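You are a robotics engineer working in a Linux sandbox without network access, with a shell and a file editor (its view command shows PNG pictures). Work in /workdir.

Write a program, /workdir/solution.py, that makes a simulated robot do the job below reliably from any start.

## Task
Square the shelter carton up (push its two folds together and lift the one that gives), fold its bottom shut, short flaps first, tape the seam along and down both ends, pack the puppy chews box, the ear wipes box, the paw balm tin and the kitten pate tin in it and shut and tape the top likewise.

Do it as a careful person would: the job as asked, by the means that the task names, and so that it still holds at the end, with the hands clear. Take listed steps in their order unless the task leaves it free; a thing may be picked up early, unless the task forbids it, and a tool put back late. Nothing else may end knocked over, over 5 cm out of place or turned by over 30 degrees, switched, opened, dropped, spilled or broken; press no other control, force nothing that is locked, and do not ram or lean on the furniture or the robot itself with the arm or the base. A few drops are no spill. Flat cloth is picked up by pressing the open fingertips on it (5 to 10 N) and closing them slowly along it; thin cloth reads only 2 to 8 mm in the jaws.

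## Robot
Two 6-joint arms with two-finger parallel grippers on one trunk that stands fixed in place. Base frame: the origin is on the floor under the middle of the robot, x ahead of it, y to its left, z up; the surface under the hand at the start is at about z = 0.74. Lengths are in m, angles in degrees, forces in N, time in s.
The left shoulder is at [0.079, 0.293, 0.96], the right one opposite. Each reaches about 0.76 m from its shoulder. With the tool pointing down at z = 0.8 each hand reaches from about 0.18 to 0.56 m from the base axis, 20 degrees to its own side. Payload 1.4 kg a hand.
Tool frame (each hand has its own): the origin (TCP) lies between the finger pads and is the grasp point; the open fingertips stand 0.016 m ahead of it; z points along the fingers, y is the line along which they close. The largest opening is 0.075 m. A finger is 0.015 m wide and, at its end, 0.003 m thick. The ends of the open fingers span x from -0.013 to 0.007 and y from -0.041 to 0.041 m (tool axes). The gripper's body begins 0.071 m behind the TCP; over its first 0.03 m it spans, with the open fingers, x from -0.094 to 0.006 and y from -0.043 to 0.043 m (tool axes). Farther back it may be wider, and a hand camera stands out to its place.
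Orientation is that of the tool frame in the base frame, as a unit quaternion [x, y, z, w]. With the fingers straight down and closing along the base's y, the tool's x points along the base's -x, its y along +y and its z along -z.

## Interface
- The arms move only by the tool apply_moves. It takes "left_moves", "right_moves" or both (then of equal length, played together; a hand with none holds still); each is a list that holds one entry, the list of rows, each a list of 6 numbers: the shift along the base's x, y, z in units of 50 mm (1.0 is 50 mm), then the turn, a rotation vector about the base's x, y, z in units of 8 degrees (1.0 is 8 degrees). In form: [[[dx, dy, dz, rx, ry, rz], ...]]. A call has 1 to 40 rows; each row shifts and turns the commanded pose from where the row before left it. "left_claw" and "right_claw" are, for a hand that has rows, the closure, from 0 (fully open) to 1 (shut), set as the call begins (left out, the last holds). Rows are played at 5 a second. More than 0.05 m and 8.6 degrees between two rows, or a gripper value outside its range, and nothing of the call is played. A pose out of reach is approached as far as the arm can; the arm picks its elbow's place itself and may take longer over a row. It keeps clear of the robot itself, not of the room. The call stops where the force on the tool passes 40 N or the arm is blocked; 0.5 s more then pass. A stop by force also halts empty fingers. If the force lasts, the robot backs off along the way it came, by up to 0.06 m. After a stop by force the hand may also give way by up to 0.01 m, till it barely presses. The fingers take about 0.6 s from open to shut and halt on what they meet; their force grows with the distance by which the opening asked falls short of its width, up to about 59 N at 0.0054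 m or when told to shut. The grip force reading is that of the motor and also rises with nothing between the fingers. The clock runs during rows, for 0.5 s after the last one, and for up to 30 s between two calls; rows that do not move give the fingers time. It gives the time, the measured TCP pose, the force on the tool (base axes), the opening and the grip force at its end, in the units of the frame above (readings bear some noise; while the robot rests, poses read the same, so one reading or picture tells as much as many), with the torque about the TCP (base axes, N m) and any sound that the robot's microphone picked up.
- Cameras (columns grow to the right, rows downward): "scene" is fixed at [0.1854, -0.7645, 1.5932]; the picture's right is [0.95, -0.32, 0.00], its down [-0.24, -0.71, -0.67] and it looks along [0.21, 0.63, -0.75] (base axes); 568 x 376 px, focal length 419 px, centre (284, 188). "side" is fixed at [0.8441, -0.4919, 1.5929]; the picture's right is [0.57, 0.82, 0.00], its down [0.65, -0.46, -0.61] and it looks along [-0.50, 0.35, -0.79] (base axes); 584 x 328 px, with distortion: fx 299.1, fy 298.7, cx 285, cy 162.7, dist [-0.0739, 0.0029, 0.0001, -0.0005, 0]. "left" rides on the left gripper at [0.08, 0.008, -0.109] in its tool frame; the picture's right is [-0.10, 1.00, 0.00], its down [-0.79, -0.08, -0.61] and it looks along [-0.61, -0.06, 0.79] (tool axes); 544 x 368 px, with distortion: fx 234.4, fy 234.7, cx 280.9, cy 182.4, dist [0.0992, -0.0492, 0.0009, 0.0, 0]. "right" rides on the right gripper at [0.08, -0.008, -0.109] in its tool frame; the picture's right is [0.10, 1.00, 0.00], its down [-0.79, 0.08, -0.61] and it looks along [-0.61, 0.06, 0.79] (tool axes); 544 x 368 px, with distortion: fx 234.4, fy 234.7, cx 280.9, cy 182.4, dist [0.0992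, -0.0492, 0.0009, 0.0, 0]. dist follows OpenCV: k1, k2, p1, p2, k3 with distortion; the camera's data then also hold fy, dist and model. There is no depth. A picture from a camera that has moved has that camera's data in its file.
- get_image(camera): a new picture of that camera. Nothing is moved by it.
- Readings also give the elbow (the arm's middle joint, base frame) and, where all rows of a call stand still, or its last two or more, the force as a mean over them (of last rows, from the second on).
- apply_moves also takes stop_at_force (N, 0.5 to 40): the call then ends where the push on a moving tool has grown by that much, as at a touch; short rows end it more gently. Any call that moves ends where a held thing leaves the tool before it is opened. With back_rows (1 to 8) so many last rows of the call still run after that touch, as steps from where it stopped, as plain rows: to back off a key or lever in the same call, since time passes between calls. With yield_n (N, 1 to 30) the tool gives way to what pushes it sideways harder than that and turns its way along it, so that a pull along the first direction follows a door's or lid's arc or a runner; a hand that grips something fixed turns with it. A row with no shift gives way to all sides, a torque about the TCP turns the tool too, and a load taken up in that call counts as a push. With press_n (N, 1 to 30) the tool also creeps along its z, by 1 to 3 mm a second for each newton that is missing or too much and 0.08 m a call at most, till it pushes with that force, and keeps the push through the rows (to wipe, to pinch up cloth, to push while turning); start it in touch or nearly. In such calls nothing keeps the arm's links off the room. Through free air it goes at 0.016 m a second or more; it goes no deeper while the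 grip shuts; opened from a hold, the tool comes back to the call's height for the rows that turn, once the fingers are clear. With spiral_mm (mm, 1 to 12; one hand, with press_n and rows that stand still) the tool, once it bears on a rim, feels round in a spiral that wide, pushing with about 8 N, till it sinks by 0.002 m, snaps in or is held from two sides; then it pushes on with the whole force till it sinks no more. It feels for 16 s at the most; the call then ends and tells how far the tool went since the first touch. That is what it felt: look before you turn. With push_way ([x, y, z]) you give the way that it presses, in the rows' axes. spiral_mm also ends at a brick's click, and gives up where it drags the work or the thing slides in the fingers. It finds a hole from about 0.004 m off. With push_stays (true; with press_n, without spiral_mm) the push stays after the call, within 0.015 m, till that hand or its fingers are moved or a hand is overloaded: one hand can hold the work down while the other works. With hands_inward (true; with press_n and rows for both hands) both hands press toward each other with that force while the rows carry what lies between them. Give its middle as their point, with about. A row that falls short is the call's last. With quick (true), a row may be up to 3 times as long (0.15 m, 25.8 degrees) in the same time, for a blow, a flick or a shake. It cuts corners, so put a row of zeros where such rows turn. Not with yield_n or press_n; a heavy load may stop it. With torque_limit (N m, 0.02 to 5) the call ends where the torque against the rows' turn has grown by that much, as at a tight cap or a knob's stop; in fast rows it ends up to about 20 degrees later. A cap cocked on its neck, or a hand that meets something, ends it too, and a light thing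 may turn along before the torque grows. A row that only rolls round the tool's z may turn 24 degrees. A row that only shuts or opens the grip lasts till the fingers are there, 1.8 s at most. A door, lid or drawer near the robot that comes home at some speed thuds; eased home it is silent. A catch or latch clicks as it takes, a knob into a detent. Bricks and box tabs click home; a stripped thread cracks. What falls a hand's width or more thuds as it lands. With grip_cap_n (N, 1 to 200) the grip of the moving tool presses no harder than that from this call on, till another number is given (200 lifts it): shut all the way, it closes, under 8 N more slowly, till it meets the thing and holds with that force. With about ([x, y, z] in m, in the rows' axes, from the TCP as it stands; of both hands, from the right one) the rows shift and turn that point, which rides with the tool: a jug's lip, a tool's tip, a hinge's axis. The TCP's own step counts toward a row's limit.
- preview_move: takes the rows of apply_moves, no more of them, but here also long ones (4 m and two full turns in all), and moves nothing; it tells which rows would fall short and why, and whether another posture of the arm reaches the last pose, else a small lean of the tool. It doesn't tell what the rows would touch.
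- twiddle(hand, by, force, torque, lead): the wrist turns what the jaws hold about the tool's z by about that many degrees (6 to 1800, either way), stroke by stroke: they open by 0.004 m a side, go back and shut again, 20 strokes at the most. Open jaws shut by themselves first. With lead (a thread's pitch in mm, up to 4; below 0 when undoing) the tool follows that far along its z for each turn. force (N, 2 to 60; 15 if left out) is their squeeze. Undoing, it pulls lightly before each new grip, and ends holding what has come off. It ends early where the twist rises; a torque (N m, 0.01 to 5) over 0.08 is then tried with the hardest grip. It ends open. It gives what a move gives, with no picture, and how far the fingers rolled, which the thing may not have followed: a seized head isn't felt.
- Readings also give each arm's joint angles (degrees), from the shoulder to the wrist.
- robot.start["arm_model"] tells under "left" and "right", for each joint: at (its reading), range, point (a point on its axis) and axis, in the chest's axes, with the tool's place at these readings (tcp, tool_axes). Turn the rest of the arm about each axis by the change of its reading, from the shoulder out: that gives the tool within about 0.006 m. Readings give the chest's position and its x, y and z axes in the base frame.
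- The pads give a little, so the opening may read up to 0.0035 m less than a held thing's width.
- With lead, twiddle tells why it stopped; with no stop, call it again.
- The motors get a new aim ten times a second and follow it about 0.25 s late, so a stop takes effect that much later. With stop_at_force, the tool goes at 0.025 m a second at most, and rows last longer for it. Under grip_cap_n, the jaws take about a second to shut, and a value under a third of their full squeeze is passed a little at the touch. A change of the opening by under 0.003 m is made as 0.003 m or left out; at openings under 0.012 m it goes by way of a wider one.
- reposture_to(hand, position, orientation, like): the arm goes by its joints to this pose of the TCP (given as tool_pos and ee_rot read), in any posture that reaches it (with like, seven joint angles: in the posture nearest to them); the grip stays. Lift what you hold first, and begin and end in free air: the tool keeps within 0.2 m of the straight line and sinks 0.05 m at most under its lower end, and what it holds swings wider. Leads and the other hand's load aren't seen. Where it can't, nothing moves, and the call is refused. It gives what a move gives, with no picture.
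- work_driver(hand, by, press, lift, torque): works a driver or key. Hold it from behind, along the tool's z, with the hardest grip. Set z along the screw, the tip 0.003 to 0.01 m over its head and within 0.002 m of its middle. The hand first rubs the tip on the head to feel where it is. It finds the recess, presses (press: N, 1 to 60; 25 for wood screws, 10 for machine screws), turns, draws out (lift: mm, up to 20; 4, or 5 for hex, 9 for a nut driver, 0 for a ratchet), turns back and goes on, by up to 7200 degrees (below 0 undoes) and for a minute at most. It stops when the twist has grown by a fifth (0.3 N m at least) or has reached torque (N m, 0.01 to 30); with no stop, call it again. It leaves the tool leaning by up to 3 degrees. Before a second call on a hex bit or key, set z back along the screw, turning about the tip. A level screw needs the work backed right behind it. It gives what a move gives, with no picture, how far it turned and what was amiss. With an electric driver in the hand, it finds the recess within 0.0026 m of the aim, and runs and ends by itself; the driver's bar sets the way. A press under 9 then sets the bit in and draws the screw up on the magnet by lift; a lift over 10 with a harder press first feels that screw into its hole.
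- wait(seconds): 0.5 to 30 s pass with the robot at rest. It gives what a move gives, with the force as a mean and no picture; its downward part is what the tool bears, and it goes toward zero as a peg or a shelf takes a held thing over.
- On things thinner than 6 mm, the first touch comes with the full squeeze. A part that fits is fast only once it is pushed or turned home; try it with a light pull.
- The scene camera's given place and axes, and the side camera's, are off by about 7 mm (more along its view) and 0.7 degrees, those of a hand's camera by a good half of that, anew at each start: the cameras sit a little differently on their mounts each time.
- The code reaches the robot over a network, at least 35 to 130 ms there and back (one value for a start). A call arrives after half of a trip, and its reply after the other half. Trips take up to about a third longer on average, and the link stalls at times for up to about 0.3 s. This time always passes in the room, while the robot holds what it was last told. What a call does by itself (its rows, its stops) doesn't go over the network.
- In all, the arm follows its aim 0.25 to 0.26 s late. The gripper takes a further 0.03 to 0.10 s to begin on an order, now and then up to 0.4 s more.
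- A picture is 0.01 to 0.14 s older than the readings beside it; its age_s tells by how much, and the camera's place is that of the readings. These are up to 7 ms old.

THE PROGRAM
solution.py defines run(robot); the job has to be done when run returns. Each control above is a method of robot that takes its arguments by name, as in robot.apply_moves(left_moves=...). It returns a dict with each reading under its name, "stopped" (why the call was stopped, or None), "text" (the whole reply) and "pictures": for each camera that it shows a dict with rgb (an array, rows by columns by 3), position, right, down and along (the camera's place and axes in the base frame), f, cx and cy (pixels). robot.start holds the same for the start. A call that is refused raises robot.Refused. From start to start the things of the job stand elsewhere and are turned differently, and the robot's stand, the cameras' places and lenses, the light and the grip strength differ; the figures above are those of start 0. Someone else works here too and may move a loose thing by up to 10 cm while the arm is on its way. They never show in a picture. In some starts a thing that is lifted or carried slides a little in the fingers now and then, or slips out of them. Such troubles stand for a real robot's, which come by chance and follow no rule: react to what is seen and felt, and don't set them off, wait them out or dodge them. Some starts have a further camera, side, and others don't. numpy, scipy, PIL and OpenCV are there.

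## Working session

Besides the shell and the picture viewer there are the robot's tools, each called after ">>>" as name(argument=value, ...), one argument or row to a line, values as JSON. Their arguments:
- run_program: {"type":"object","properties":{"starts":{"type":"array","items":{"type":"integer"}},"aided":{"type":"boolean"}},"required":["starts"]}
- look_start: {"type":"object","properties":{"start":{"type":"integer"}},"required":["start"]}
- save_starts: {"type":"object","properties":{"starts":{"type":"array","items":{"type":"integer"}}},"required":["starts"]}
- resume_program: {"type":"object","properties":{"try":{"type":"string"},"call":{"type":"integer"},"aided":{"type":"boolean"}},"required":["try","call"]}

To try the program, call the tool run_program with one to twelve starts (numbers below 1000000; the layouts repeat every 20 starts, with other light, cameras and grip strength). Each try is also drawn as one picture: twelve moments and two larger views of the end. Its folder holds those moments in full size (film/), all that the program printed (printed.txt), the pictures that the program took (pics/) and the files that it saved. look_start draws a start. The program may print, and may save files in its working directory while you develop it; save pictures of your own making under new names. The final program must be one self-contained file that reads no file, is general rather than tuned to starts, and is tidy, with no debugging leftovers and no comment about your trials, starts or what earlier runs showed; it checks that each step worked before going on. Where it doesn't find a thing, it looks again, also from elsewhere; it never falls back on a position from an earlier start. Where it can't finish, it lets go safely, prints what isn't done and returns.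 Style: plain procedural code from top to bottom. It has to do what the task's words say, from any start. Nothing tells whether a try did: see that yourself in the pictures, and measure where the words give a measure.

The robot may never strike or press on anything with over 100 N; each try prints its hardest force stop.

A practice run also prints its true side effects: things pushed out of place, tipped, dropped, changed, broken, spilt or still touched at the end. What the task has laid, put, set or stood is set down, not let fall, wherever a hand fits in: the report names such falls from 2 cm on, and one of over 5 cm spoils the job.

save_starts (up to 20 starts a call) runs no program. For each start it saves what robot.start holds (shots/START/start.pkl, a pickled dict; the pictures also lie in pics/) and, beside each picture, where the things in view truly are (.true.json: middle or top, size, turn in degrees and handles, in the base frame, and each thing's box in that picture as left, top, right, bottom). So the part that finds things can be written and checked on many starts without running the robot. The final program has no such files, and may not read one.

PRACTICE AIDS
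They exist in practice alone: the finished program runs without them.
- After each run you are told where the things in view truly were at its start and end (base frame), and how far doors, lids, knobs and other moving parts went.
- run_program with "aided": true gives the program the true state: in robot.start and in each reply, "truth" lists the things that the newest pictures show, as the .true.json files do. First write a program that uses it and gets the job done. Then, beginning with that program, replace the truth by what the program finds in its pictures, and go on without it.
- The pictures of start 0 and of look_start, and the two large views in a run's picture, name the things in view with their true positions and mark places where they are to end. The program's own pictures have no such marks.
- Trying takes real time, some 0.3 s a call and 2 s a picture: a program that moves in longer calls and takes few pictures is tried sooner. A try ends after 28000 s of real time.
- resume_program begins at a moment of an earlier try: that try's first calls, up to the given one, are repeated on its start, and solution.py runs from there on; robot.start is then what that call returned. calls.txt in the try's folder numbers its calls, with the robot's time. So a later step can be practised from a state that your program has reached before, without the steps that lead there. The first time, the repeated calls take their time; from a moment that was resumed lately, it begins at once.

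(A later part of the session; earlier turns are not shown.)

View /workdir/tmp/a.png

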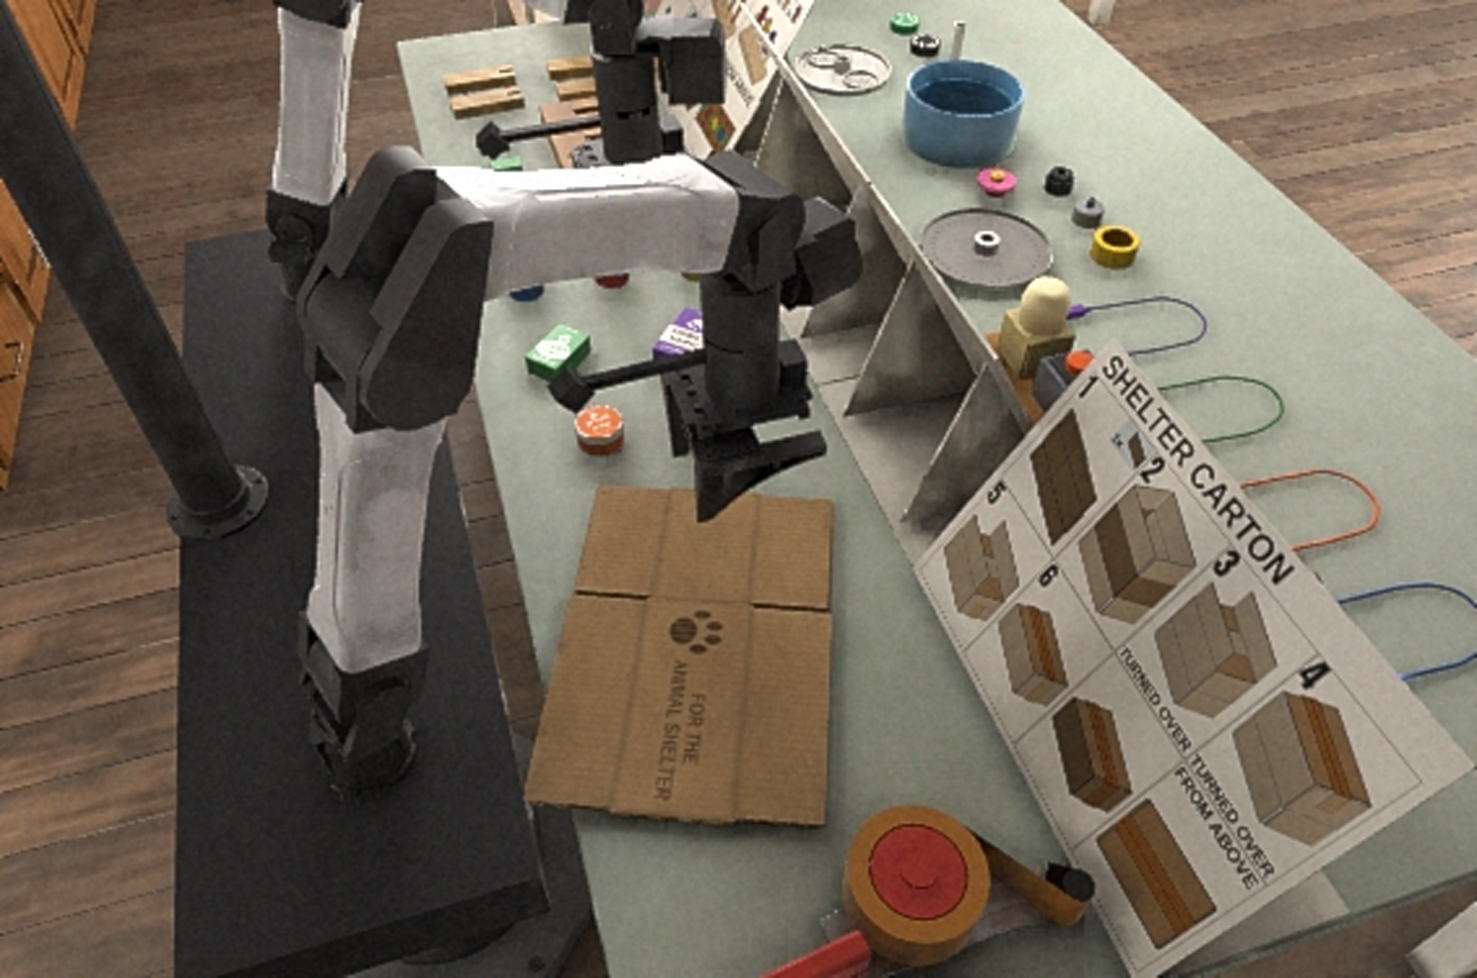

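View /workdir/tmp/b.png

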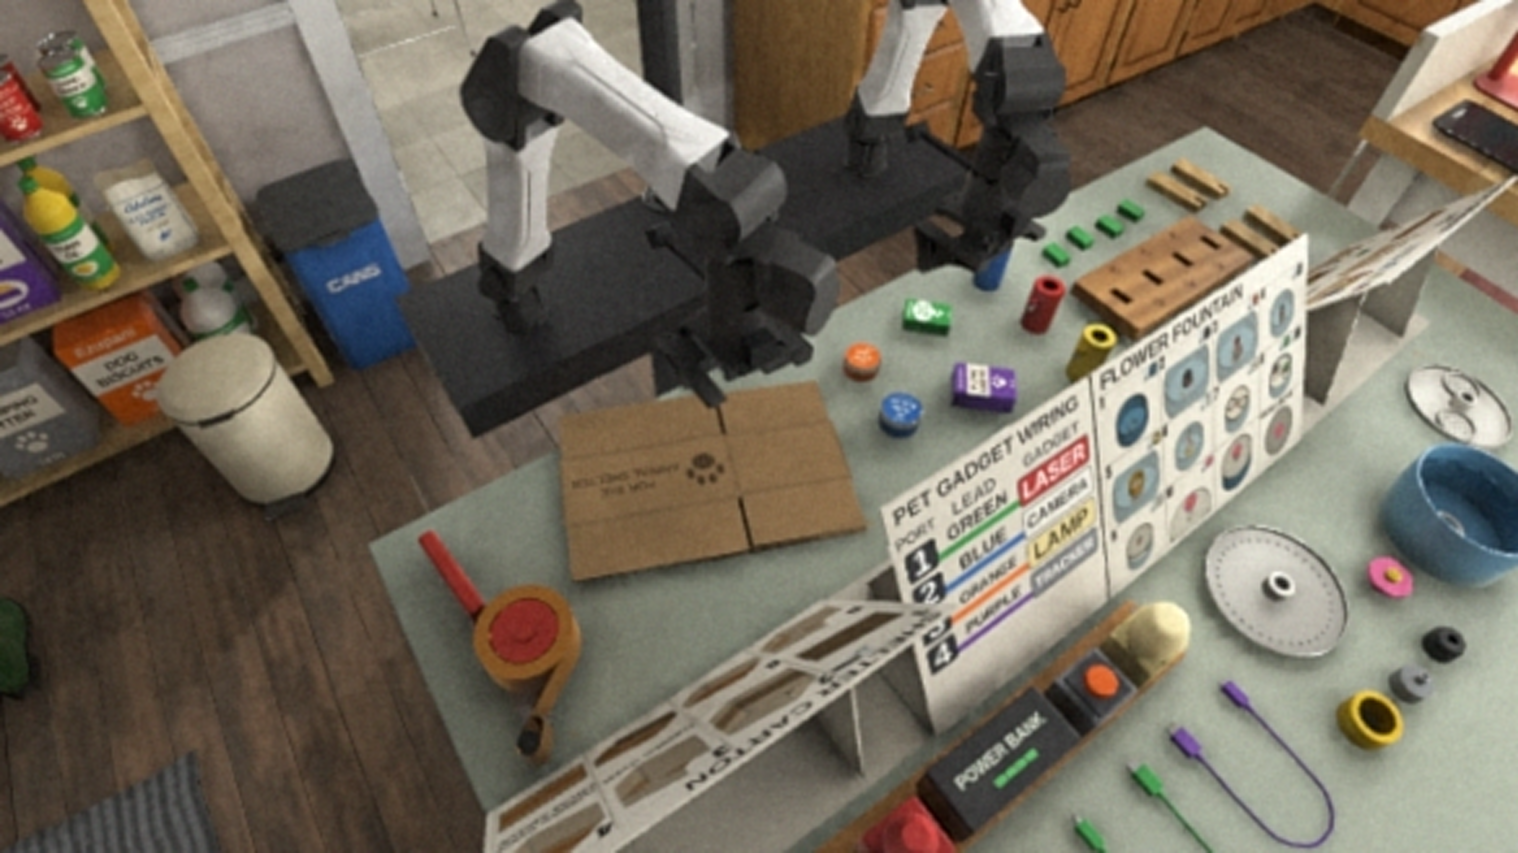

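View /workdir/tmp/c.png

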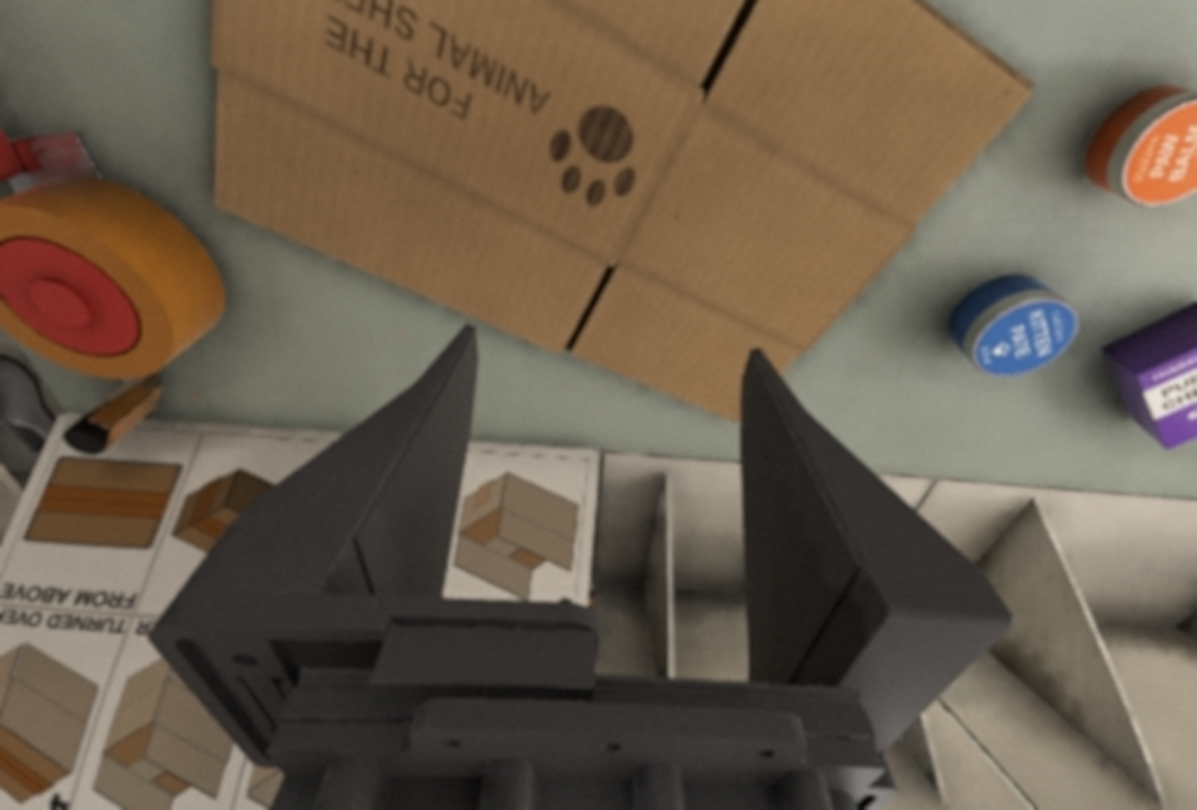

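```bash
cd /workdir; python3 - <<'E'
import cv2, numpy as np
for cam in ['scene','side']:
  for part in range(2):
    ims=[]
    for s in range(part*10,part*10+10):
        im=cv2.imread(f'shots/{s}/pics/000_{cam}.png')
        if im is None: im=np.zeros((328,584,3),np.uint8)
        im=cv2.resize(im,(568,376)) if cam=='scene' else cv2.resize(im,(584,328))
        cv2.putText(im,str(s),(5,25),0,0.9,(0,255,255),2)
        ims.append(im)
    ims+= [ims[0]*0]*2
    cv2.imwrite(f'tmp/{cam}{part}.png',np.vstack([np.hstack(ims[i*3:i*3+3]) for i in range(4)]))
E
for s in 0 1 2 3 4 5 6 7 8 9 10 11 12; do cat shots/$s/pics/000_scene.json; echo;  cat shots/$s/pics/000_side.json; echo; done
```

```text
{"position": [0.1854, -0.7645, 1.5932], "right": [0.9484, -0.3171, 0.0], "down": [-0.2367, -0.708, -0.6654], "along": [0.211, 0.631, -0.7465], "f": 419.2, "cx": 284.0, "cy": 188.0, "age_s": 0.099}
{"position": [0.8441, -0.4919, 1.5929], "right": [0.5744, 0.8186, 0.0], "down": [0.6494, -0.4557, -0.6088], "along": [-0.4984, 0.3497, -0.7933], "f": 299.1, "cx": 285.0, "cy": 162.7, "fy": 298.7, "dist": [-0.0739, 0.0029, 0.0001, -0.0005, 0], "model": "radial", "age_s": 0.071}
{"position": [0.8541, 0.7917, 1.7935], "right": [-0.8602, 0.5099, 0.0], "down": [0.3297, 0.5562, -0.7628], "along": [-0.389, -0.6562, -0.6466], "f": 516.5, "cx": 284.0, "cy": 188.0, "age_s": 0.05}
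{"position": [-0.7603, -0.3727, 1.7937], "right": [0.1747, -0.9846, 0.0], "down": [-0.6066, -0.1076, -0.7877], "along": [0.7756, 0.1376, -0.6161], "f": 420.4, "cx": 285.0, "cy": 162.7, "fy": 419.8, "dist": [-0.0739, 0.0029, 0.0001, -0.0005, 0], "model": "radial", "age_s": 0.051}
{"position": [-0.0041, -0.918, 1.5088], "right": [0.8826, -0.4702, 0.0], "down": [-0.3111, -0.5839, -0.7499], "along": [0.3526, 0.6618, -0.6616], "f": 491.1, "cx": 284.0, "cy": 188.0, "age_s": 0.116}
{"position": [0.7475, 0.4741, 1.6891], "right": [-0.8027, 0.5964, 0.0], "down": [0.4474, 0.6021, -0.6613], "along": [-0.3944, -0.5308, -0.7501], "f": 420.4, "cx": 285.0, "cy": 162.7, "fy": 419.8, "dist": [-0.0739, 0.0029, 0.0001, -0.0005, 0], "model": "radial", "age_s": 0.096}
{"position": [0.7321, 0.5874, 1.5974], "right": [-0.858, 0.5136, 0.0], "down": [0.3657, 0.611, -0.7021], "along": [-0.3606, -0.6024, -0.7121], "f": 516.5, "cx": 284.0, "cy": 188.0, "age_s": 0.074}
{"position": [-0.3871, -1.2347, 2.0929], "right": [0.8062, -0.5917, 0.0], "down": [-0.3914, -0.5333, -0.7499], "along": [0.4437, 0.6046, -0.6615], "f": 420.4, "cx": 285.0, "cy": 162.7, "fy": 419.8, "dist": [-0.0739, 0.0029, 0.0001, -0.0005, 0], "model": "radial", "age_s": 0.042}
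{"position": [-0.0243, -0.8945, 1.4635], "right": [0.8059, -0.592, 0.0], "down": [-0.3476, -0.4732, -0.8094], "along": [0.4792, 0.6523, -0.5872], "f": 491.8, "cx": 284.0, "cy": 188.0, "age_s": 0.068}
{"position": [0.4094, 0.5996, 1.7194], "right": [-0.9947, 0.1032, 0.0], "down": [0.0791, 0.7631, -0.6415], "along": [-0.0662, -0.638, -0.7672], "f": 374.5, "cx": 285.0, "cy": 162.7, "fy": 374.0, "dist": [-0.0739, 0.0029, 0.0001, -0.0005, 0], "model": "radial", "age_s": 0.081}
{"position": [0.1029, -0.7868, 1.6479], "right": [0.8841, -0.4673, 0.0], "down": [-0.3568, -0.6751, -0.6457], "along": [0.3017, 0.5709, -0.7636], "f": 430.2, "cx": 284.0, "cy": 188.0, "age_s": 0.071}
{"position": [0.699, 1.0402, 1.607], "right": [-0.9661, 0.2583, 0.0], "down": [0.1363, 0.5099, -0.8493], "along": [-0.2194, -0.8205, -0.5278], "f": 420.4, "cx": 285.0, "cy": 162.7, "fy": 419.8, "dist": [-0.0739, 0.0029, 0.0001, -0.0005, 0], "model": "radial", "age_s": 0.062}
{"position": [-0.0025, -0.8097, 1.5531], "right": [0.8874, -0.461, 0.0], "down": [-0.3223, -0.6204, -0.715], "along": [0.3296, 0.6345, -0.6991], "f": 514.8, "cx": 284.0, "cy": 188.0, "age_s": 0.048}
{"position": [0.8558, 0.5853, 1.7893], "right": [-0.7825, 0.6226, 0.0], "down": [0.4679, 0.5881, -0.6597], "along": [-0.4108, -0.5163, -0.7515], "f": 420.4, "cx": 285.0, "cy": 162.7, "fy": 419.8, "dist": [-0.0739, 0.0029, 0.0001, -0.0005, 0], "model": "radial", "age_s": 0.036}
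{"position": [0.2065, 0.4986, 1.7041], "right": [-0.8924, -0.4512, 0.0], "down": [-0.3443, 0.6809, -0.6464], "along": [0.2917, -0.5769, -0.763], "f": 461.1, "cx": 284.0, "cy": 188.0, "age_s": 0.067}
{"position": [1.0565, -0.5693, 1.5947], "right": [0.6091, 0.7931, 0.0], "down": [0.6125, -0.4703, -0.6353], "along": [-0.5039, 0.387, -0.7722], "f": 312.4, "cx": 285.0, "cy": 162.7, "fy": 312.0, "dist": [-0.0739, 0.0029, 0.0001, -0.0005, 0], "model": "radial", "age_s": 0.108}
{"position": [0.5626, 0.4884, 1.6991], "right": [-0.8954, 0.4454, 0.0], "down": [0.3572, 0.7181, -0.5972], "along": [-0.266, -0.5347, -0.8021], "f": 516.5, "cx": 284.0, "cy": 188.0, "age_s": 0.025}
{"position": [0.1321, -0.7309, 1.6785], "right": [0.9231, -0.3847, 0.0], "down": [-0.3047, -0.7312, -0.6103], "along": [0.2347, 0.5633, -0.7922], "f": 372.3, "cx": 285.0, "cy": 162.7, "fy": 371.8, "dist": [-0.0739, 0.0029, 0.0001, -0.0005, 0], "model": "radial", "age_s": 0.03}
{"position": [0.6786, -0.3028, 1.8058], "right": [0.9363, 0.3512, 0.0], "down": [0.338, -0.9012, -0.2714], "along": [-0.0953, 0.2541, -0.9625], "f": 255.1, "cx": 284.0, "cy": 188.0, "age_s": 0.111}
{"position": [0.1908, -0.9158, 1.3937], "right": [0.8982, -0.4396, 0.0], "down": [-0.2246, -0.4589, -0.8597], "along": [0.3779, 0.7721, -0.5109], "f": 420.4, "cx": 285.0, "cy": 162.7, "fy": 419.8, "dist": [-0.0739, 0.0029, 0.0001, -0.0005, 0], "model": "radial", "age_s": 0.106}
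{"position": [-0.0189, -0.8784, 1.413], "right": [0.7722, -0.6354, 0.0], "down": [-0.3439, -0.418, -0.8408], "along": [0.5342, 0.6493, -0.5413], "f": 516.5, "cx": 284.0, "cy": 188.0, "age_s": 0.073}
{"position": [0.6489, -0.8925, 1.4602], "right": [0.9384, 0.3456, 0.0], "down": [0.2363, -0.6417, -0.7296], "along": [-0.2521, 0.6847, -0.6838], "f": 304.7, "cx": 285.0, "cy": 162.7, "fy": 304.3, "dist": [-0.0739, 0.0029, 0.0001, -0.0005, 0], "model": "radial", "age_s": 0.088}
{"position": [0.2721, -0.8613, 1.5061], "right": [0.9511, -0.309, 0.0], "down": [-0.2082, -0.641, -0.7388], "along": [0.2283, 0.7026, -0.6739], "f": 432.0, "cx": 284.0, "cy": 188.0, "age_s": 0.036}
{"position": [0.9332, 0.2122, 1.5308], "right": [-0.582, 0.8132, 0.0], "down": [0.6176, 0.442, -0.6505], "along": [-0.529, -0.3786, -0.7595], "f": 420.4, "cx": 285.0, "cy": 162.7, "fy": 419.8, "dist": [-0.0739, 0.0029, 0.0001, -0.0005, 0], "model": "radial", "age_s": 0.043}
{"position": [0.023, 0.444, 1.7604], "right": [-0.6494, -0.7604, 0.0], "down": [-0.6209, 0.5302, -0.5774], "along": [0.4391, -0.375, -0.8165], "f": 398.3, "cx": 284.0, "cy": 188.0, "age_s": 0.027}
{"position": [-0.0073, -0.8926, 1.9513], "right": [0.7866, -0.6175, 0.0], "down": [-0.4643, -0.5914, -0.6593], "along": [0.4071, 0.5186, -0.7518], "f": 420.4, "cx": 285.0, "cy": 162.7, "fy": 419.8, "dist": [-0.0739, 0.0029, 0.0001, -0.0005, 0], "model": "radial", "age_s": 0.042}
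```

View /workdir/tmp/scene0.png

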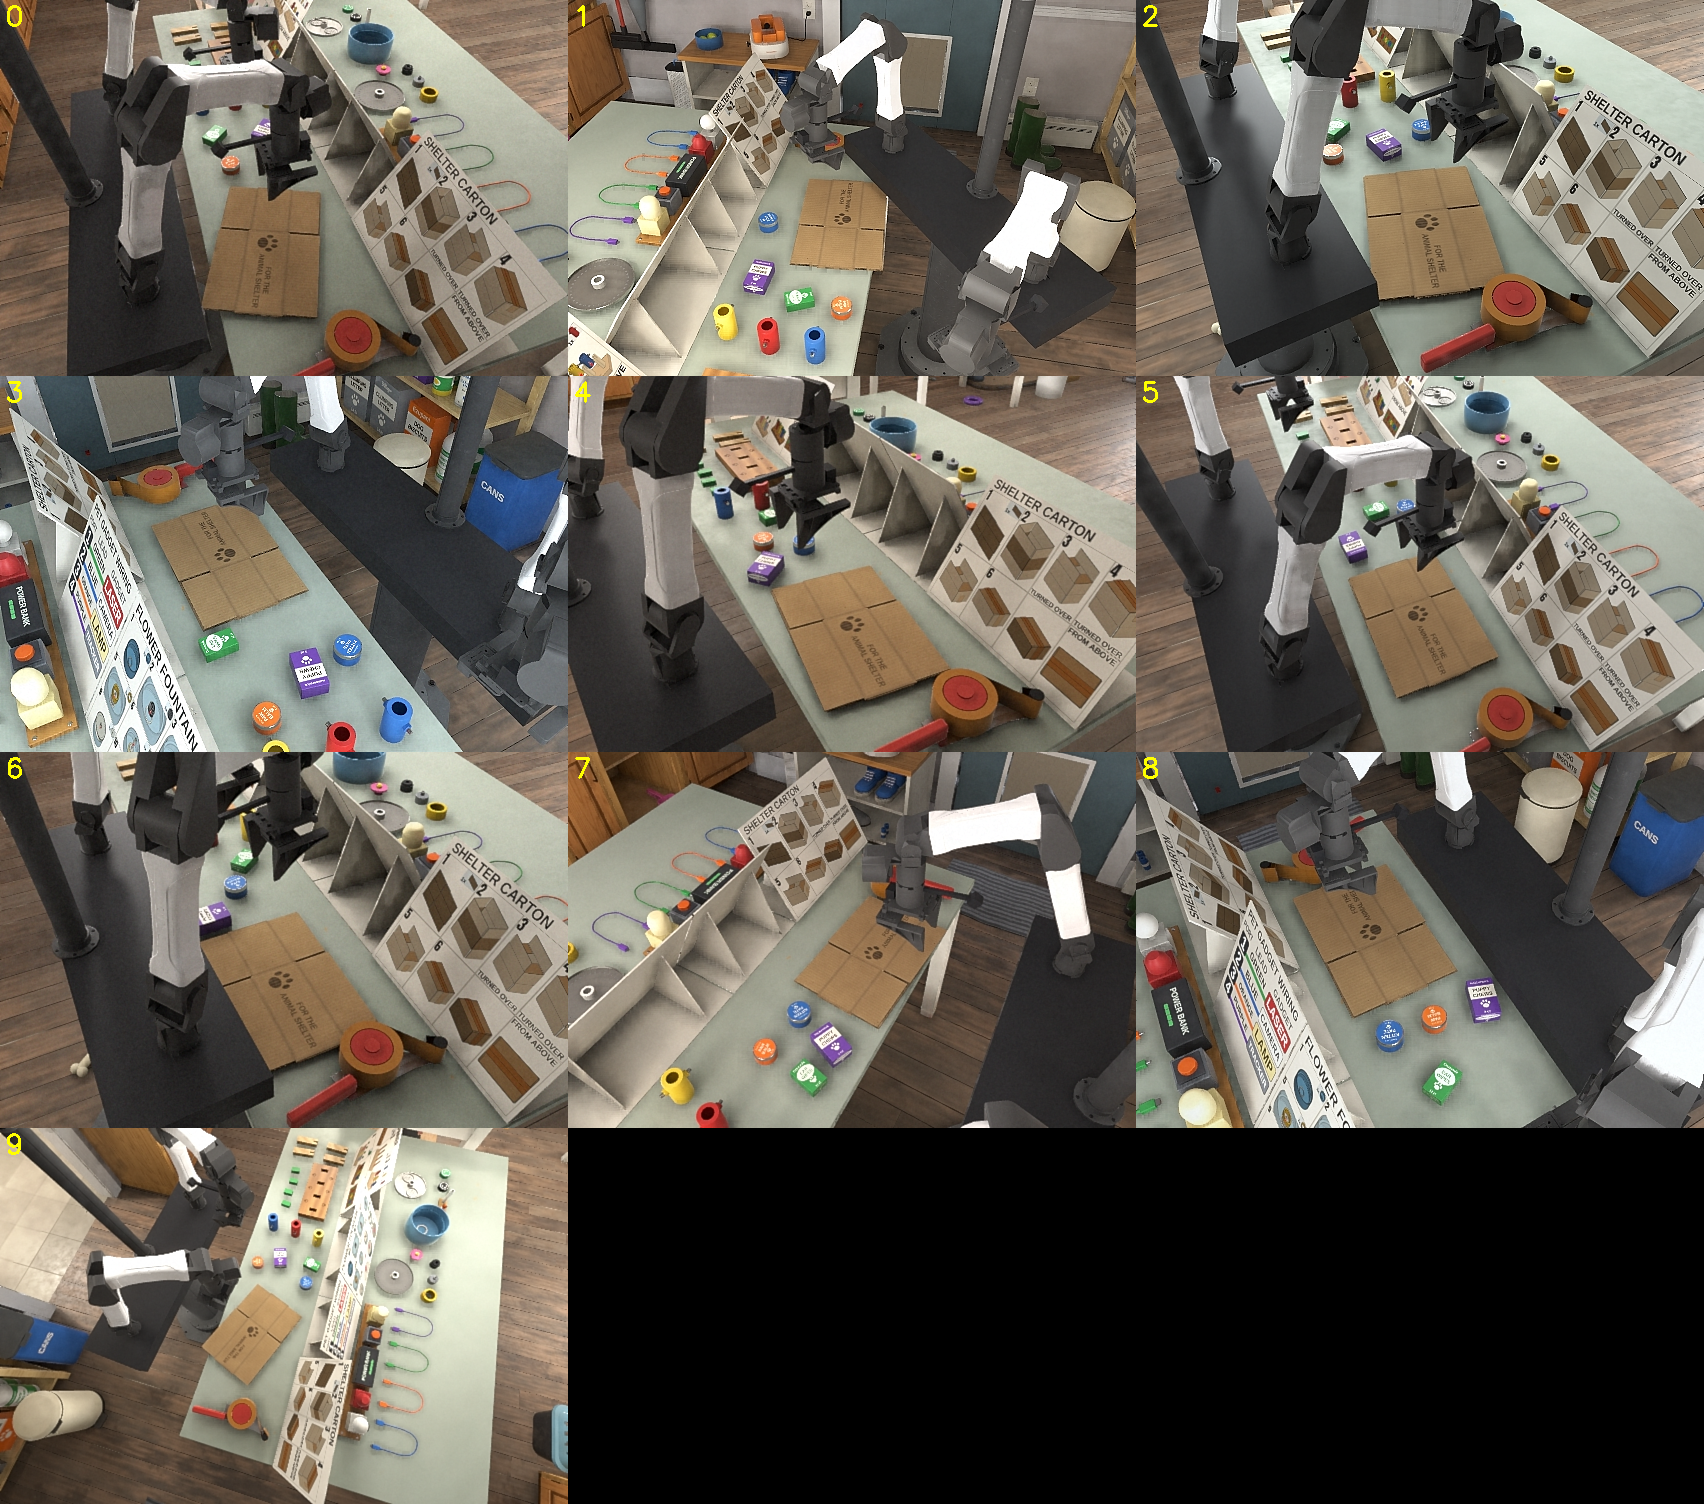

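View /workdir/tmp/scene1.png

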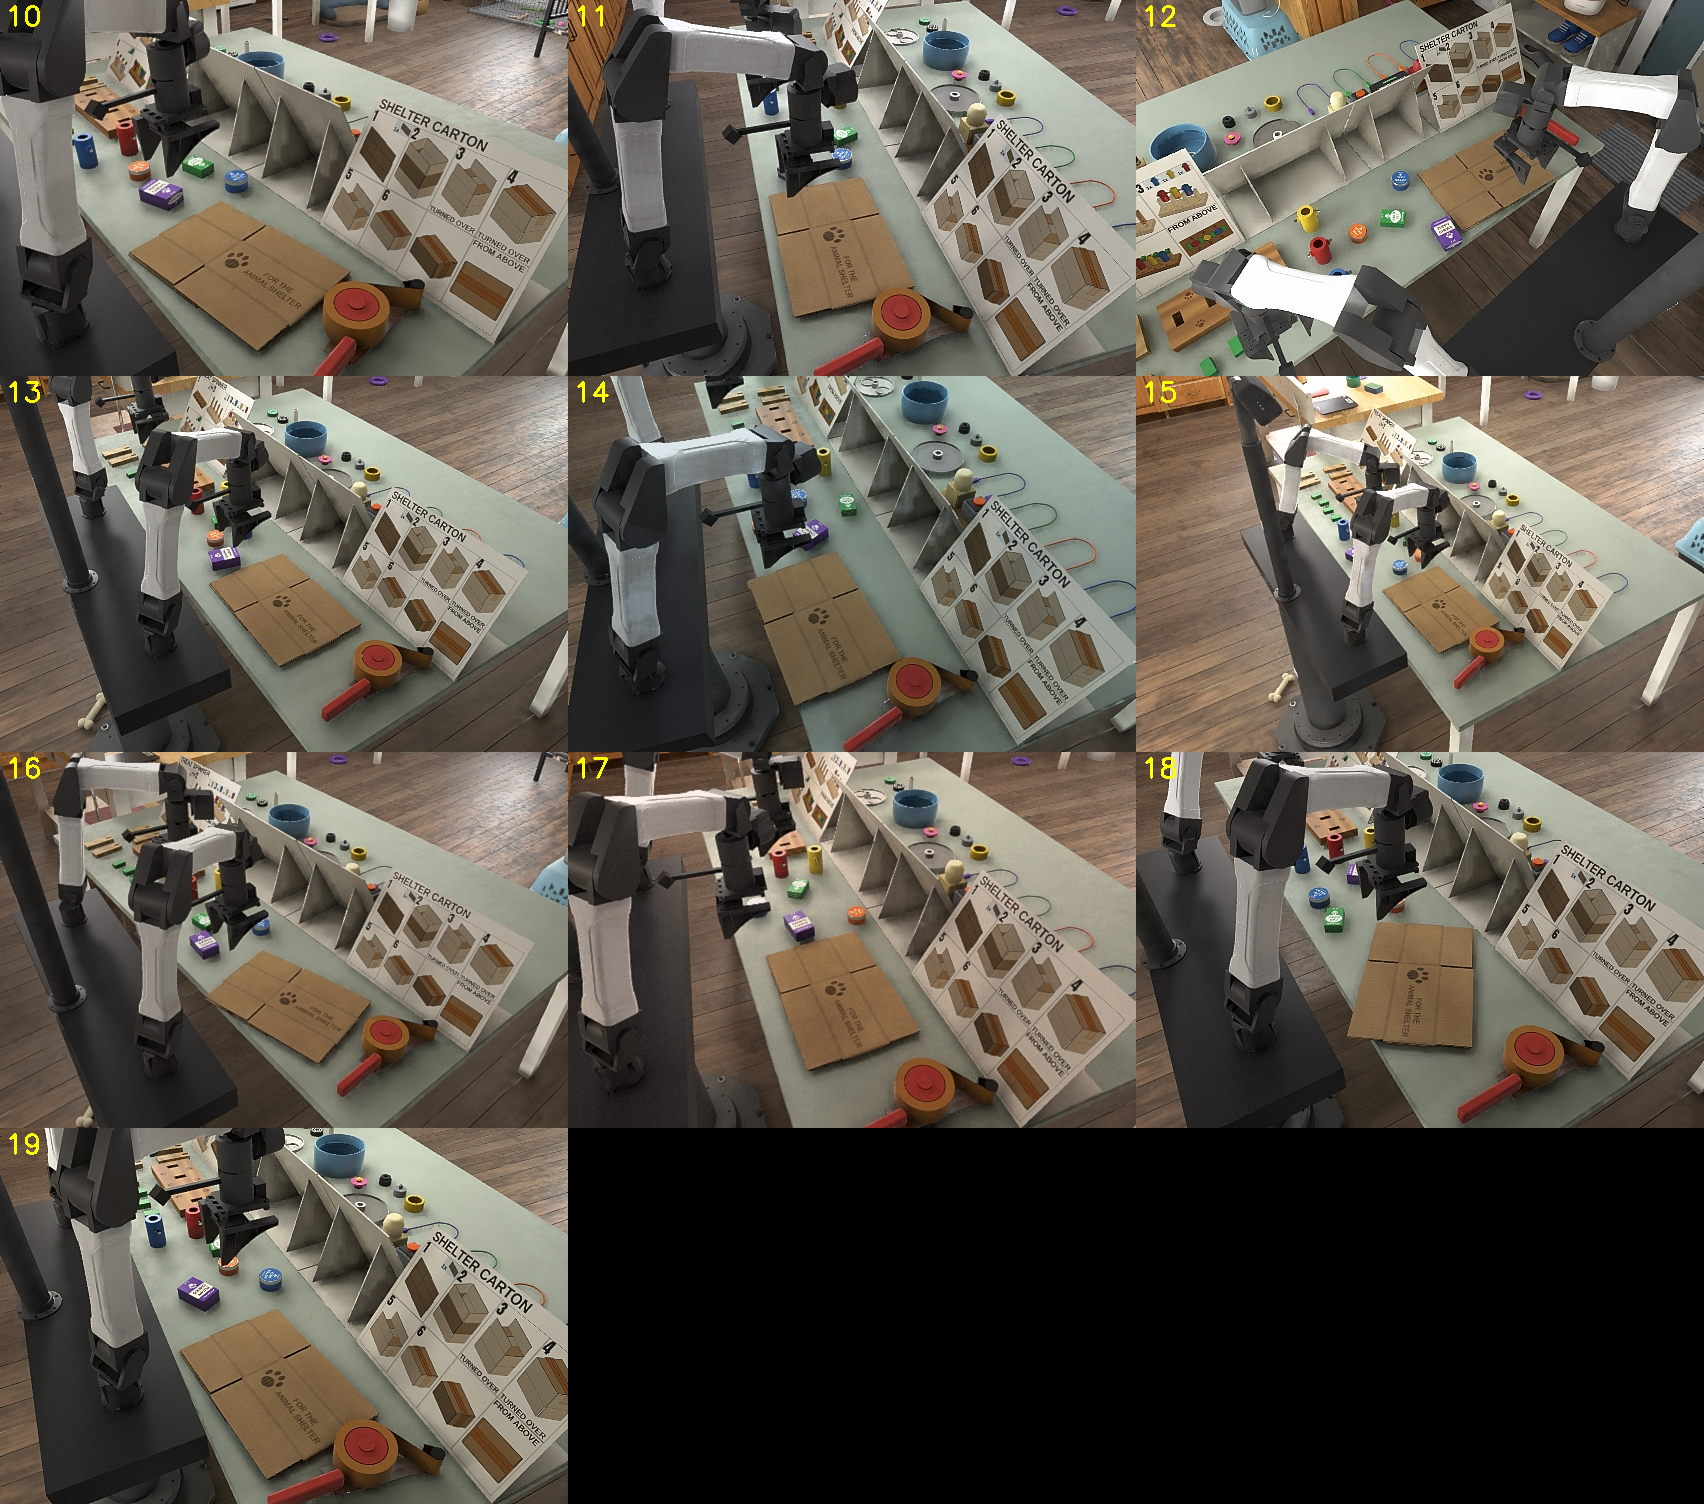

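```bash
cd /workdir; python3 - <<'E'
import pickle, numpy as np
for s in range(20):
    d=pickle.load(open(f'shots/{s}/start.pkl','rb'))
    print(s,d['left_tool_pos'],d['left_ee_rot'],d['right_tool_pos'],d['right_ee_rot'],d['chest position'],list(d['pictures']), [ (d['pictures'][c]['f'],d['pictures'][c]['cx']) for c in ('left','right')])
d=pickle.load(open(f'shots/1/start.pkl','rb')); print(d['arm_model'])
E
python3 -c "import numba" ; python3 -c "import mujoco"; python3 -c "import matplotlib"; python3 -c "import sklearn"; python3 -c "import torch"; python3 --version; pip list 2>/dev/null; which gcc g++ cc
```

```text
0 [0.3589, 0.166, 0.9521] [0.002, 1.0, 0.002, 0.001] [0.3497, -0.1825, 0.9519] [-0.002, 1.0, 0.003, 0.0] [0.0, -0.0002, 0.96] ['scene', 'right', 'left', 'side'] [(234.4, 280.9), (234.4, 280.9)]
1 [0.3673, 0.4635, 0.95] [-0.001, 1.0, 0.005, 0.002] [0.3205, -0.2307, 0.9529] [0.0, 1.0, 0.001, 0.0] [0.0002, 0.0, 0.9601] ['scene', 'right', 'left', 'side'] [(234.4, 280.9), (234.4, 280.9)]
2 [0.364, 0.4687, 0.9498] [-0.001, 1.0, 0.005, 0.001] [0.3811, -0.2689, 0.9522] [0.0, 1.0, 0.002, 0.001] [0.0001, -0.0001, 0.96] ['scene', 'right', 'left', 'side'] [(234.4, 280.9), (234.4, 280.9)]
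3 [0.277, 0.4392, 1.0165] [-0.002, 1.0, 0.004, 0.001] [0.3553, -0.1714, 0.9521] [-0.001, 1.0, 0.002, -0.001] [-0.0, 0.0001, 0.9598] ['scene', 'right', 'left', 'side'] [(234.4, 280.9), (234.4, 280.9)]
4 [0.3667, 0.4645, 0.9495] [-0.002, 1.0, 0.005, 0.001] [0.3286, -0.2177, 0.9742] [-0.001, 1.0, 0.003, 0.0] [-0.0001, 0.0001, 0.96] ['scene', 'right', 'left', 'side'] [(234.4, 280.9), (234.4, 280.9)]
5 [0.2847, 0.4298, 0.9515] [-0.001, 1.0, 0.004, -0.002] [0.3822, -0.2247, 0.9521] [0.0, 1.0, 0.002, 0.001] [0.0001, -0.0001, 0.9599] ['scene', 'right', 'left', 'side'] [(234.4, 280.9), (234.4, 280.9)]
6 [0.3025, 0.1428, 0.9935] [0.001, 1.0, 0.002, 0.001] [0.3071, -0.1308, 1.0098] [-0.002, 1.0, -0.003, -0.001] [-0.0001, 0.0001, 0.96] ['scene', 'right', 'left', 'side'] [(234.4, 280.9), (234.4, 280.9)]
7 [0.2676, 0.4499, 0.9936] [0.001, 1.0, 0.005, -0.001] [0.3619, -0.159, 0.952] [-0.001, 1.0, 0.004, 0.003] [0.0, 0.0001, 0.9601] ['scene', 'right', 'left', 'side'] [(234.4, 280.9), (234.4, 280.9)]
8 [0.2803, 0.4333, 1.0085] [-0.001, 1.0, 0.005, 0.0] [0.3383, -0.203, 0.9521] [-0.001, 1.0, 0.003, 0.0] [-0.0, 0.0001, 0.9598] ['scene', 'right', 'left', 'side'] [(234.4, 280.9), (234.4, 280.9)]
9 [0.2766, 0.1863, 1.0182] [0.001, 1.0, -0.002, -0.002] [0.3234, -0.0836, 0.9533] [-0.001, 1.0, 0.003, 0.0] [-0.0, -0.0, 0.9599] ['scene', 'right', 'left', 'side'] [(234.4, 280.9), (234.4, 280.9)]
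10 [0.2779, 0.4362, 0.9976] [-0.001, 1.0, 0.005, 0.001] [0.299, -0.1484, 0.9762] [-0.001, 1.0, 0.003, 0.0] [0.0, 0.0, 0.9602] ['scene', 'right', 'left', 'side'] [(234.4, 280.9), (234.4, 280.9)]
11 [0.3113, 0.1215, 0.9518] [0.001, 1.0, -0.003, 0.0] [0.331, -0.2157, 0.9518] [-0.001, 1.0, 0.003, 0.002] [-0.0, 0.0, 0.9601] ['scene', 'right', 'left', 'side'] [(234.4, 280.9), (234.4, 280.9)]
12 [0.3461, 0.501, 0.9519] [-0.002, 1.0, 0.005, 0.0] [0.295, -0.1562, 1.0014] [-0.001, 1.0, 0.002, -0.001] [0.0, -0.0001, 0.9599] ['scene', 'right', 'left', 'side'] [(234.4, 280.9), (234.4, 280.9)]
13 [0.2675, 0.4504, 0.9992] [-0.002, 1.0, 0.005, 0.001] [0.3126, -0.1167, 0.952] [-0.002, 1.0, 0.003, 0.0] [-0.0001, -0.0, 0.96] ['scene', 'right', 'left', 'side'] [(234.4, 280.9), (234.4, 280.9)]
14 [0.2548, 0.4695, 0.9975] [-0.001, 1.0, 0.004, -0.001] [0.3162, -0.1102, 0.952] [-0.001, 1.0, 0.0, 0.003] [0.0, 0.0001, 0.9599] ['scene', 'right', 'left', 'side'] [(234.4, 280.9), (234.4, 280.9)]
15 [0.3144, 0.1139, 0.9518] [0.001, 1.0, 0.001, 0.001] [0.3534, -0.1756, 0.9521] [-0.001, 1.0, 0.002, 0.0] [-0.0001, 0.0001, 0.9599] ['scene', 'right', 'left', 'side'] [(234.4, 280.9), (234.4, 280.9)]
16 [0.2952, 0.1554, 1.0138] [0.001, 1.0, -0.002, -0.001] [0.3088, -0.1273, 0.9755] [-0.001, 1.0, 0.002, 0.0] [0.0, 0.0, 0.9599] ['scene', 'right', 'left', 'side'] [(234.4, 280.9), (234.4, 280.9)]
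17 [0.3811, 0.2466, 0.9519] [0.001, 1.0, -0.003, 0.0] [0.2689, -0.0475, 0.952] [0.0, 1.0, 0.002, -0.001] [-0.0002, -0.0, 0.9599] ['scene', 'right', 'left', 'side'] [(234.4, 280.9), (234.4, 280.9)]
18 [0.3497, 0.4968, 0.9481] [-0.001, 1.0, 0.003, -0.001] [0.3548, -0.1722, 0.9518] [-0.001, 1.0, 0.003, 0.0] [0.0, 0.0001, 0.96] ['scene', 'right', 'left', 'side'] [(234.4, 280.9), (234.4, 280.9)]
19 [0.2949, 0.4055, 0.9707] [0.0, 1.0, 0.004, -0.002] [0.2828, -0.1776, 1.0257] [-0.001, 1.0, 0.003, 0.0] [-0.0, 0.0001, 0.9601] ['scene', 'right', 'left', 'side'] [(234.4, 280.9), (234.4, 280.9)]
{'left': {'at': [-24.81, 25.49, 0.0, 80.07, 74.03, 90.44, -24.74], 'range': [[-148.0, 173.0], [-88.0, 118.0], [0.0, 0.0], [2.0, 175.0], [-88.0, 88.0], [2.0, 178.0], [-118.0, 118.0]], 'point': [[0.06, 0.3, -0.0409], [0.0782, 0.3084, 0.0], [0.0782, 0.3084, 0.0], [0.1813, 0.3561, 0.2383], [0.4101, 0.4618, 0.2304], [0.4465, 0.4787, 0.1567], [0.4107, 0.4625, 0.1211]], 'axis': [[0.0, 0.0, -1.0], [-0.4196, 0.9077, 0.0], [0.0, 0.0, 0.0], [-0.4196, 0.9077, 0.0], [-0.4196, 0.9077, 0.0], [0.9077, 0.4196, 0.0072], [-0.0033, -0.0101, 0.9999]], 'slides': [False, False, False, False, False, False, False], 'tcp': [0.3672, 0.4637, -0.0101], 'tool_axes': [[-1.0, -0.0013, -0.0033], [-0.0014, 0.9999, 0.0101], [0.0033, 0.0101, -0.9999]]}, 'right': {'at': [12.79, 9.08, 0.0, 100.94, 69.97, 89.9, 12.73], 'range': [[-148.0, 173.0], [-88.0, 118.0], [0.0, 0.0], [2.0, 175.0], [-88.0, 88.0], [2.0, 178.0], [-118.0, 118.0]], 'point': [[0.06, -0.3, -0.0409], [0.0795, -0.2955, 0.0], [0.0795, -0.2955, 0.0], [0.1201, -0.2863, 0.2607], [0.3646, -0.2308, 0.2332], [0.4032, -0.2221, 0.1592], [0.3646, -0.2308, 0.1239]], 'axis': [[0.0, 0.0, 1.0], [-0.2213, 0.9752, 0.0], [0.0, 0.0, 0.0], [-0.2213, 0.9752, 0.0], [-0.2213, 0.9752, 0.0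], [-0.9752, -0.2213, -0.0002], [-0.0002, 0.0018, -1.0]], 'slides': [False, False, False, False, False, False, False], 'tcp': [0.3206, -0.2306, -0.0071], 'tool_axes': [[-1.0, -0.0009, 0.0002], [-0.0009, 1.0, 0.0018], [-0.0002, 0.0018, -1.0]]}}
Python 3.13.15Traceback (most recent call last):
  File "<string>", line 1, in <module>
    import numba
ModuleNotFoundError: No module named 'numba'
Traceback (most recent call last):
  File "<string>", line 1, in <module>
    import matplotlib
ModuleNotFoundError: No module named 'matplotlib'
Traceback (most recent call last):
  File "<string>", line 1, in <module>
    import sklearn
ModuleNotFoundError: No module named 'sklearn'
Traceback (most recent call last):
  File "<string>", line 1, in <module>
    import torch
ModuleNotFoundError: No module named 'torch'
which: no gcc in (/usr/local/sbin:/usr/local/bin:/usr/sbin:/usr/bin:/sbin:/bin)
which: no g++ in (/usr/local/sbin:/usr/local/bin:/usr/sbin:/usr/bin:/sbin:/bin)
which: no cc in (/usr/local/sbin:/usr/local/bin:/usr/sbin:/usr/bin:/sbin:/bin)
```

```bash
cd /workdir; mkdir -p dev; cat > dev/lib0.py <<'E'
import time
import numpy as np
import cv2
from scipy.spatial.transform import Rotation as Rot

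np.set_printoptions(precision=4, suppress=True, linewidth=200)
S = {}
DOWN = np.array([[-1.0, 0, 0], [0, 1, 0], [0, 0, -1]])


def rx(a): return Rot.from_euler('x', a, degrees=True).as_matrix()
def ry(a): return Rot.from_euler('y', a, degrees=True).as_matrix()
def rz(a): return Rot.from_euler('z', a, degrees=True).as_matrix()
def unit(v): v = np.asarray(v, float); return v / np.linalg.norm(v)


def frame(z, x):
    z = unit(z); x = np.asarray(x, float); x = unit(x - z * (x @ z))
    return np.column_stack([x, np.cross(z, x), z])


def pose(h, r=None):
    r = r or S['last']
    return np.array(r[h + '_tool_pos']), Rot.from_quat(r[h + '_ee_rot']).as_matrix()


def begin(robot):
    S['robot'] = robot; S['last'] = robot.start
    S['cmd'] = {h: pose(h) for h in ('left', 'right')}
    S['n'] = 0


def brief(tag=''):
    r = S['last']
    out = f"[{S['n']}] t={r['clock']:.1f} {tag} stop={r['stopped']}"
    for h in ('left', 'right'):
        p, R = pose(h); pc, Rc = S['cmd'][h]
        out += f"\n    {h[0]} p={p} e={np.round((p-pc)*1000,1)} a={np.degrees(Rot.from_matrix(R@Rc.T).as_rotvec()).round(1)} F={r[h+'_contact_force']} w={r[h+'_gripper_width']} g={r[h+'_grip_force']} q={r[h+'_joint angles']}"
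    print(out)


def path_rows(start, pts, step, turn):
    p0, R0 = start; segs = []
    for p, R in pts:
        p = p0 if p is None else np.asarray(p, float); R = R0 if R is None else R
        rv = Rot.from_matrix(R @ R0.T).as_rotvec()
        n = max(1, int(np.ceil(max(np.linalg.norm(p - p0) / step, np.degrees(np.linalg.norm(rv)) / turn) - 1e-9)))
        segs.append((p - p0, rv, n)); p0, R0 = p, R
    return segs, (p0, R0)


def move(left=None, right=None, step=0.03, turn=7.0, hold=0, lc=None, rc=None, tag='', **kw):
    want = {h: v for h, v in (('left', left), ('right', right)) if v is not None}
    segs = {}; ends = {}
    for h, pts in want.items():
        segs[h], ends[h] = path_rows(S['cmd'][h], pts, step, turn)
    rows = {h: [] for h in want}
    for i in range(max(len(s) for s in segs.values())):
        n = max(s[i][2] for s in segs.values() if i < len(s))
        for h, s in segs.items():
            row = [0.0] * 6 if i >= len(s) else list(s[i][0] / n / 0.05) + list(np.degrees(s[i][1]) / n / 8)
            rows[h] += [[float(v) for v in row]] * n
    for h in rows: rows[h] += [[0.0] * 6] * hold
    total = len(next(iter(rows.values())))
    for k in range(0, total, 40):
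        args = dict(kw)
        for h in rows: args[h + '_moves'] = [rows[h][k:k + 40]]
        if lc is not None: args['left_claw'] = lc
        if rc is not None: args['right_claw'] = rc
        S['last'] = S['robot'].apply_moves(**args); S['n'] += 1
        if S['last']['stopped']: break
    for h in want: S['cmd'][h] = pose(h) if S['last']['stopped'] else ends[h]
    brief(tag)
    return S['last']


def shot(*cams):
    out = []
    for c in cams:
        r = S['robot'].get_image(camera=c); S['n'] += 1; out.append(r)
    return out
E
cat > dev/e1.py <<'E'

def run(robot):
    begin(robot)
    print(robot.start.get('truth'))
    t=time.time()
    r = move(left=[([0.3,0.4,1.0],DOWN)], right=[([0.3,-0.3,1.0],DOWN)])
    print(time.time()-t, r['text'], list(r), list(r['pictures']))
    r = move(right=[([0.28,-0.52,0.98],rz(-45)@DOWN)])
    r = shot('right')[0]; print(r['text'], list(r), list(r['pictures']))
    r = move(right=[([0.24,-0.56,0.90],rz(-70)@ry(25)@DOWN)])
    r = move(right=[([0.33,-0.58,0.88],rz(-40)@ry(25)@DOWN)])
    r = move(right=[([0.33,-0.40,0.86],rz(-90)@DOWN)])
    r = move(right=[([0.28,-0.40,0.86],rz(-100)@DOWN)])
    r = move(right=[([0.36,-0.40,1.0],rz(-10)@ry(-20)@DOWN)])
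    print(robot.preview_move(right_moves=[[[8,0,0,0,0,0]]]))
    print(robot.wait(seconds=1)['text'])
E
cat dev/lib0.py dev/e1.py > solution.py; python3 -c "import mujoco; print(mujoco.__version__)"
```

```text
3.10.0
```

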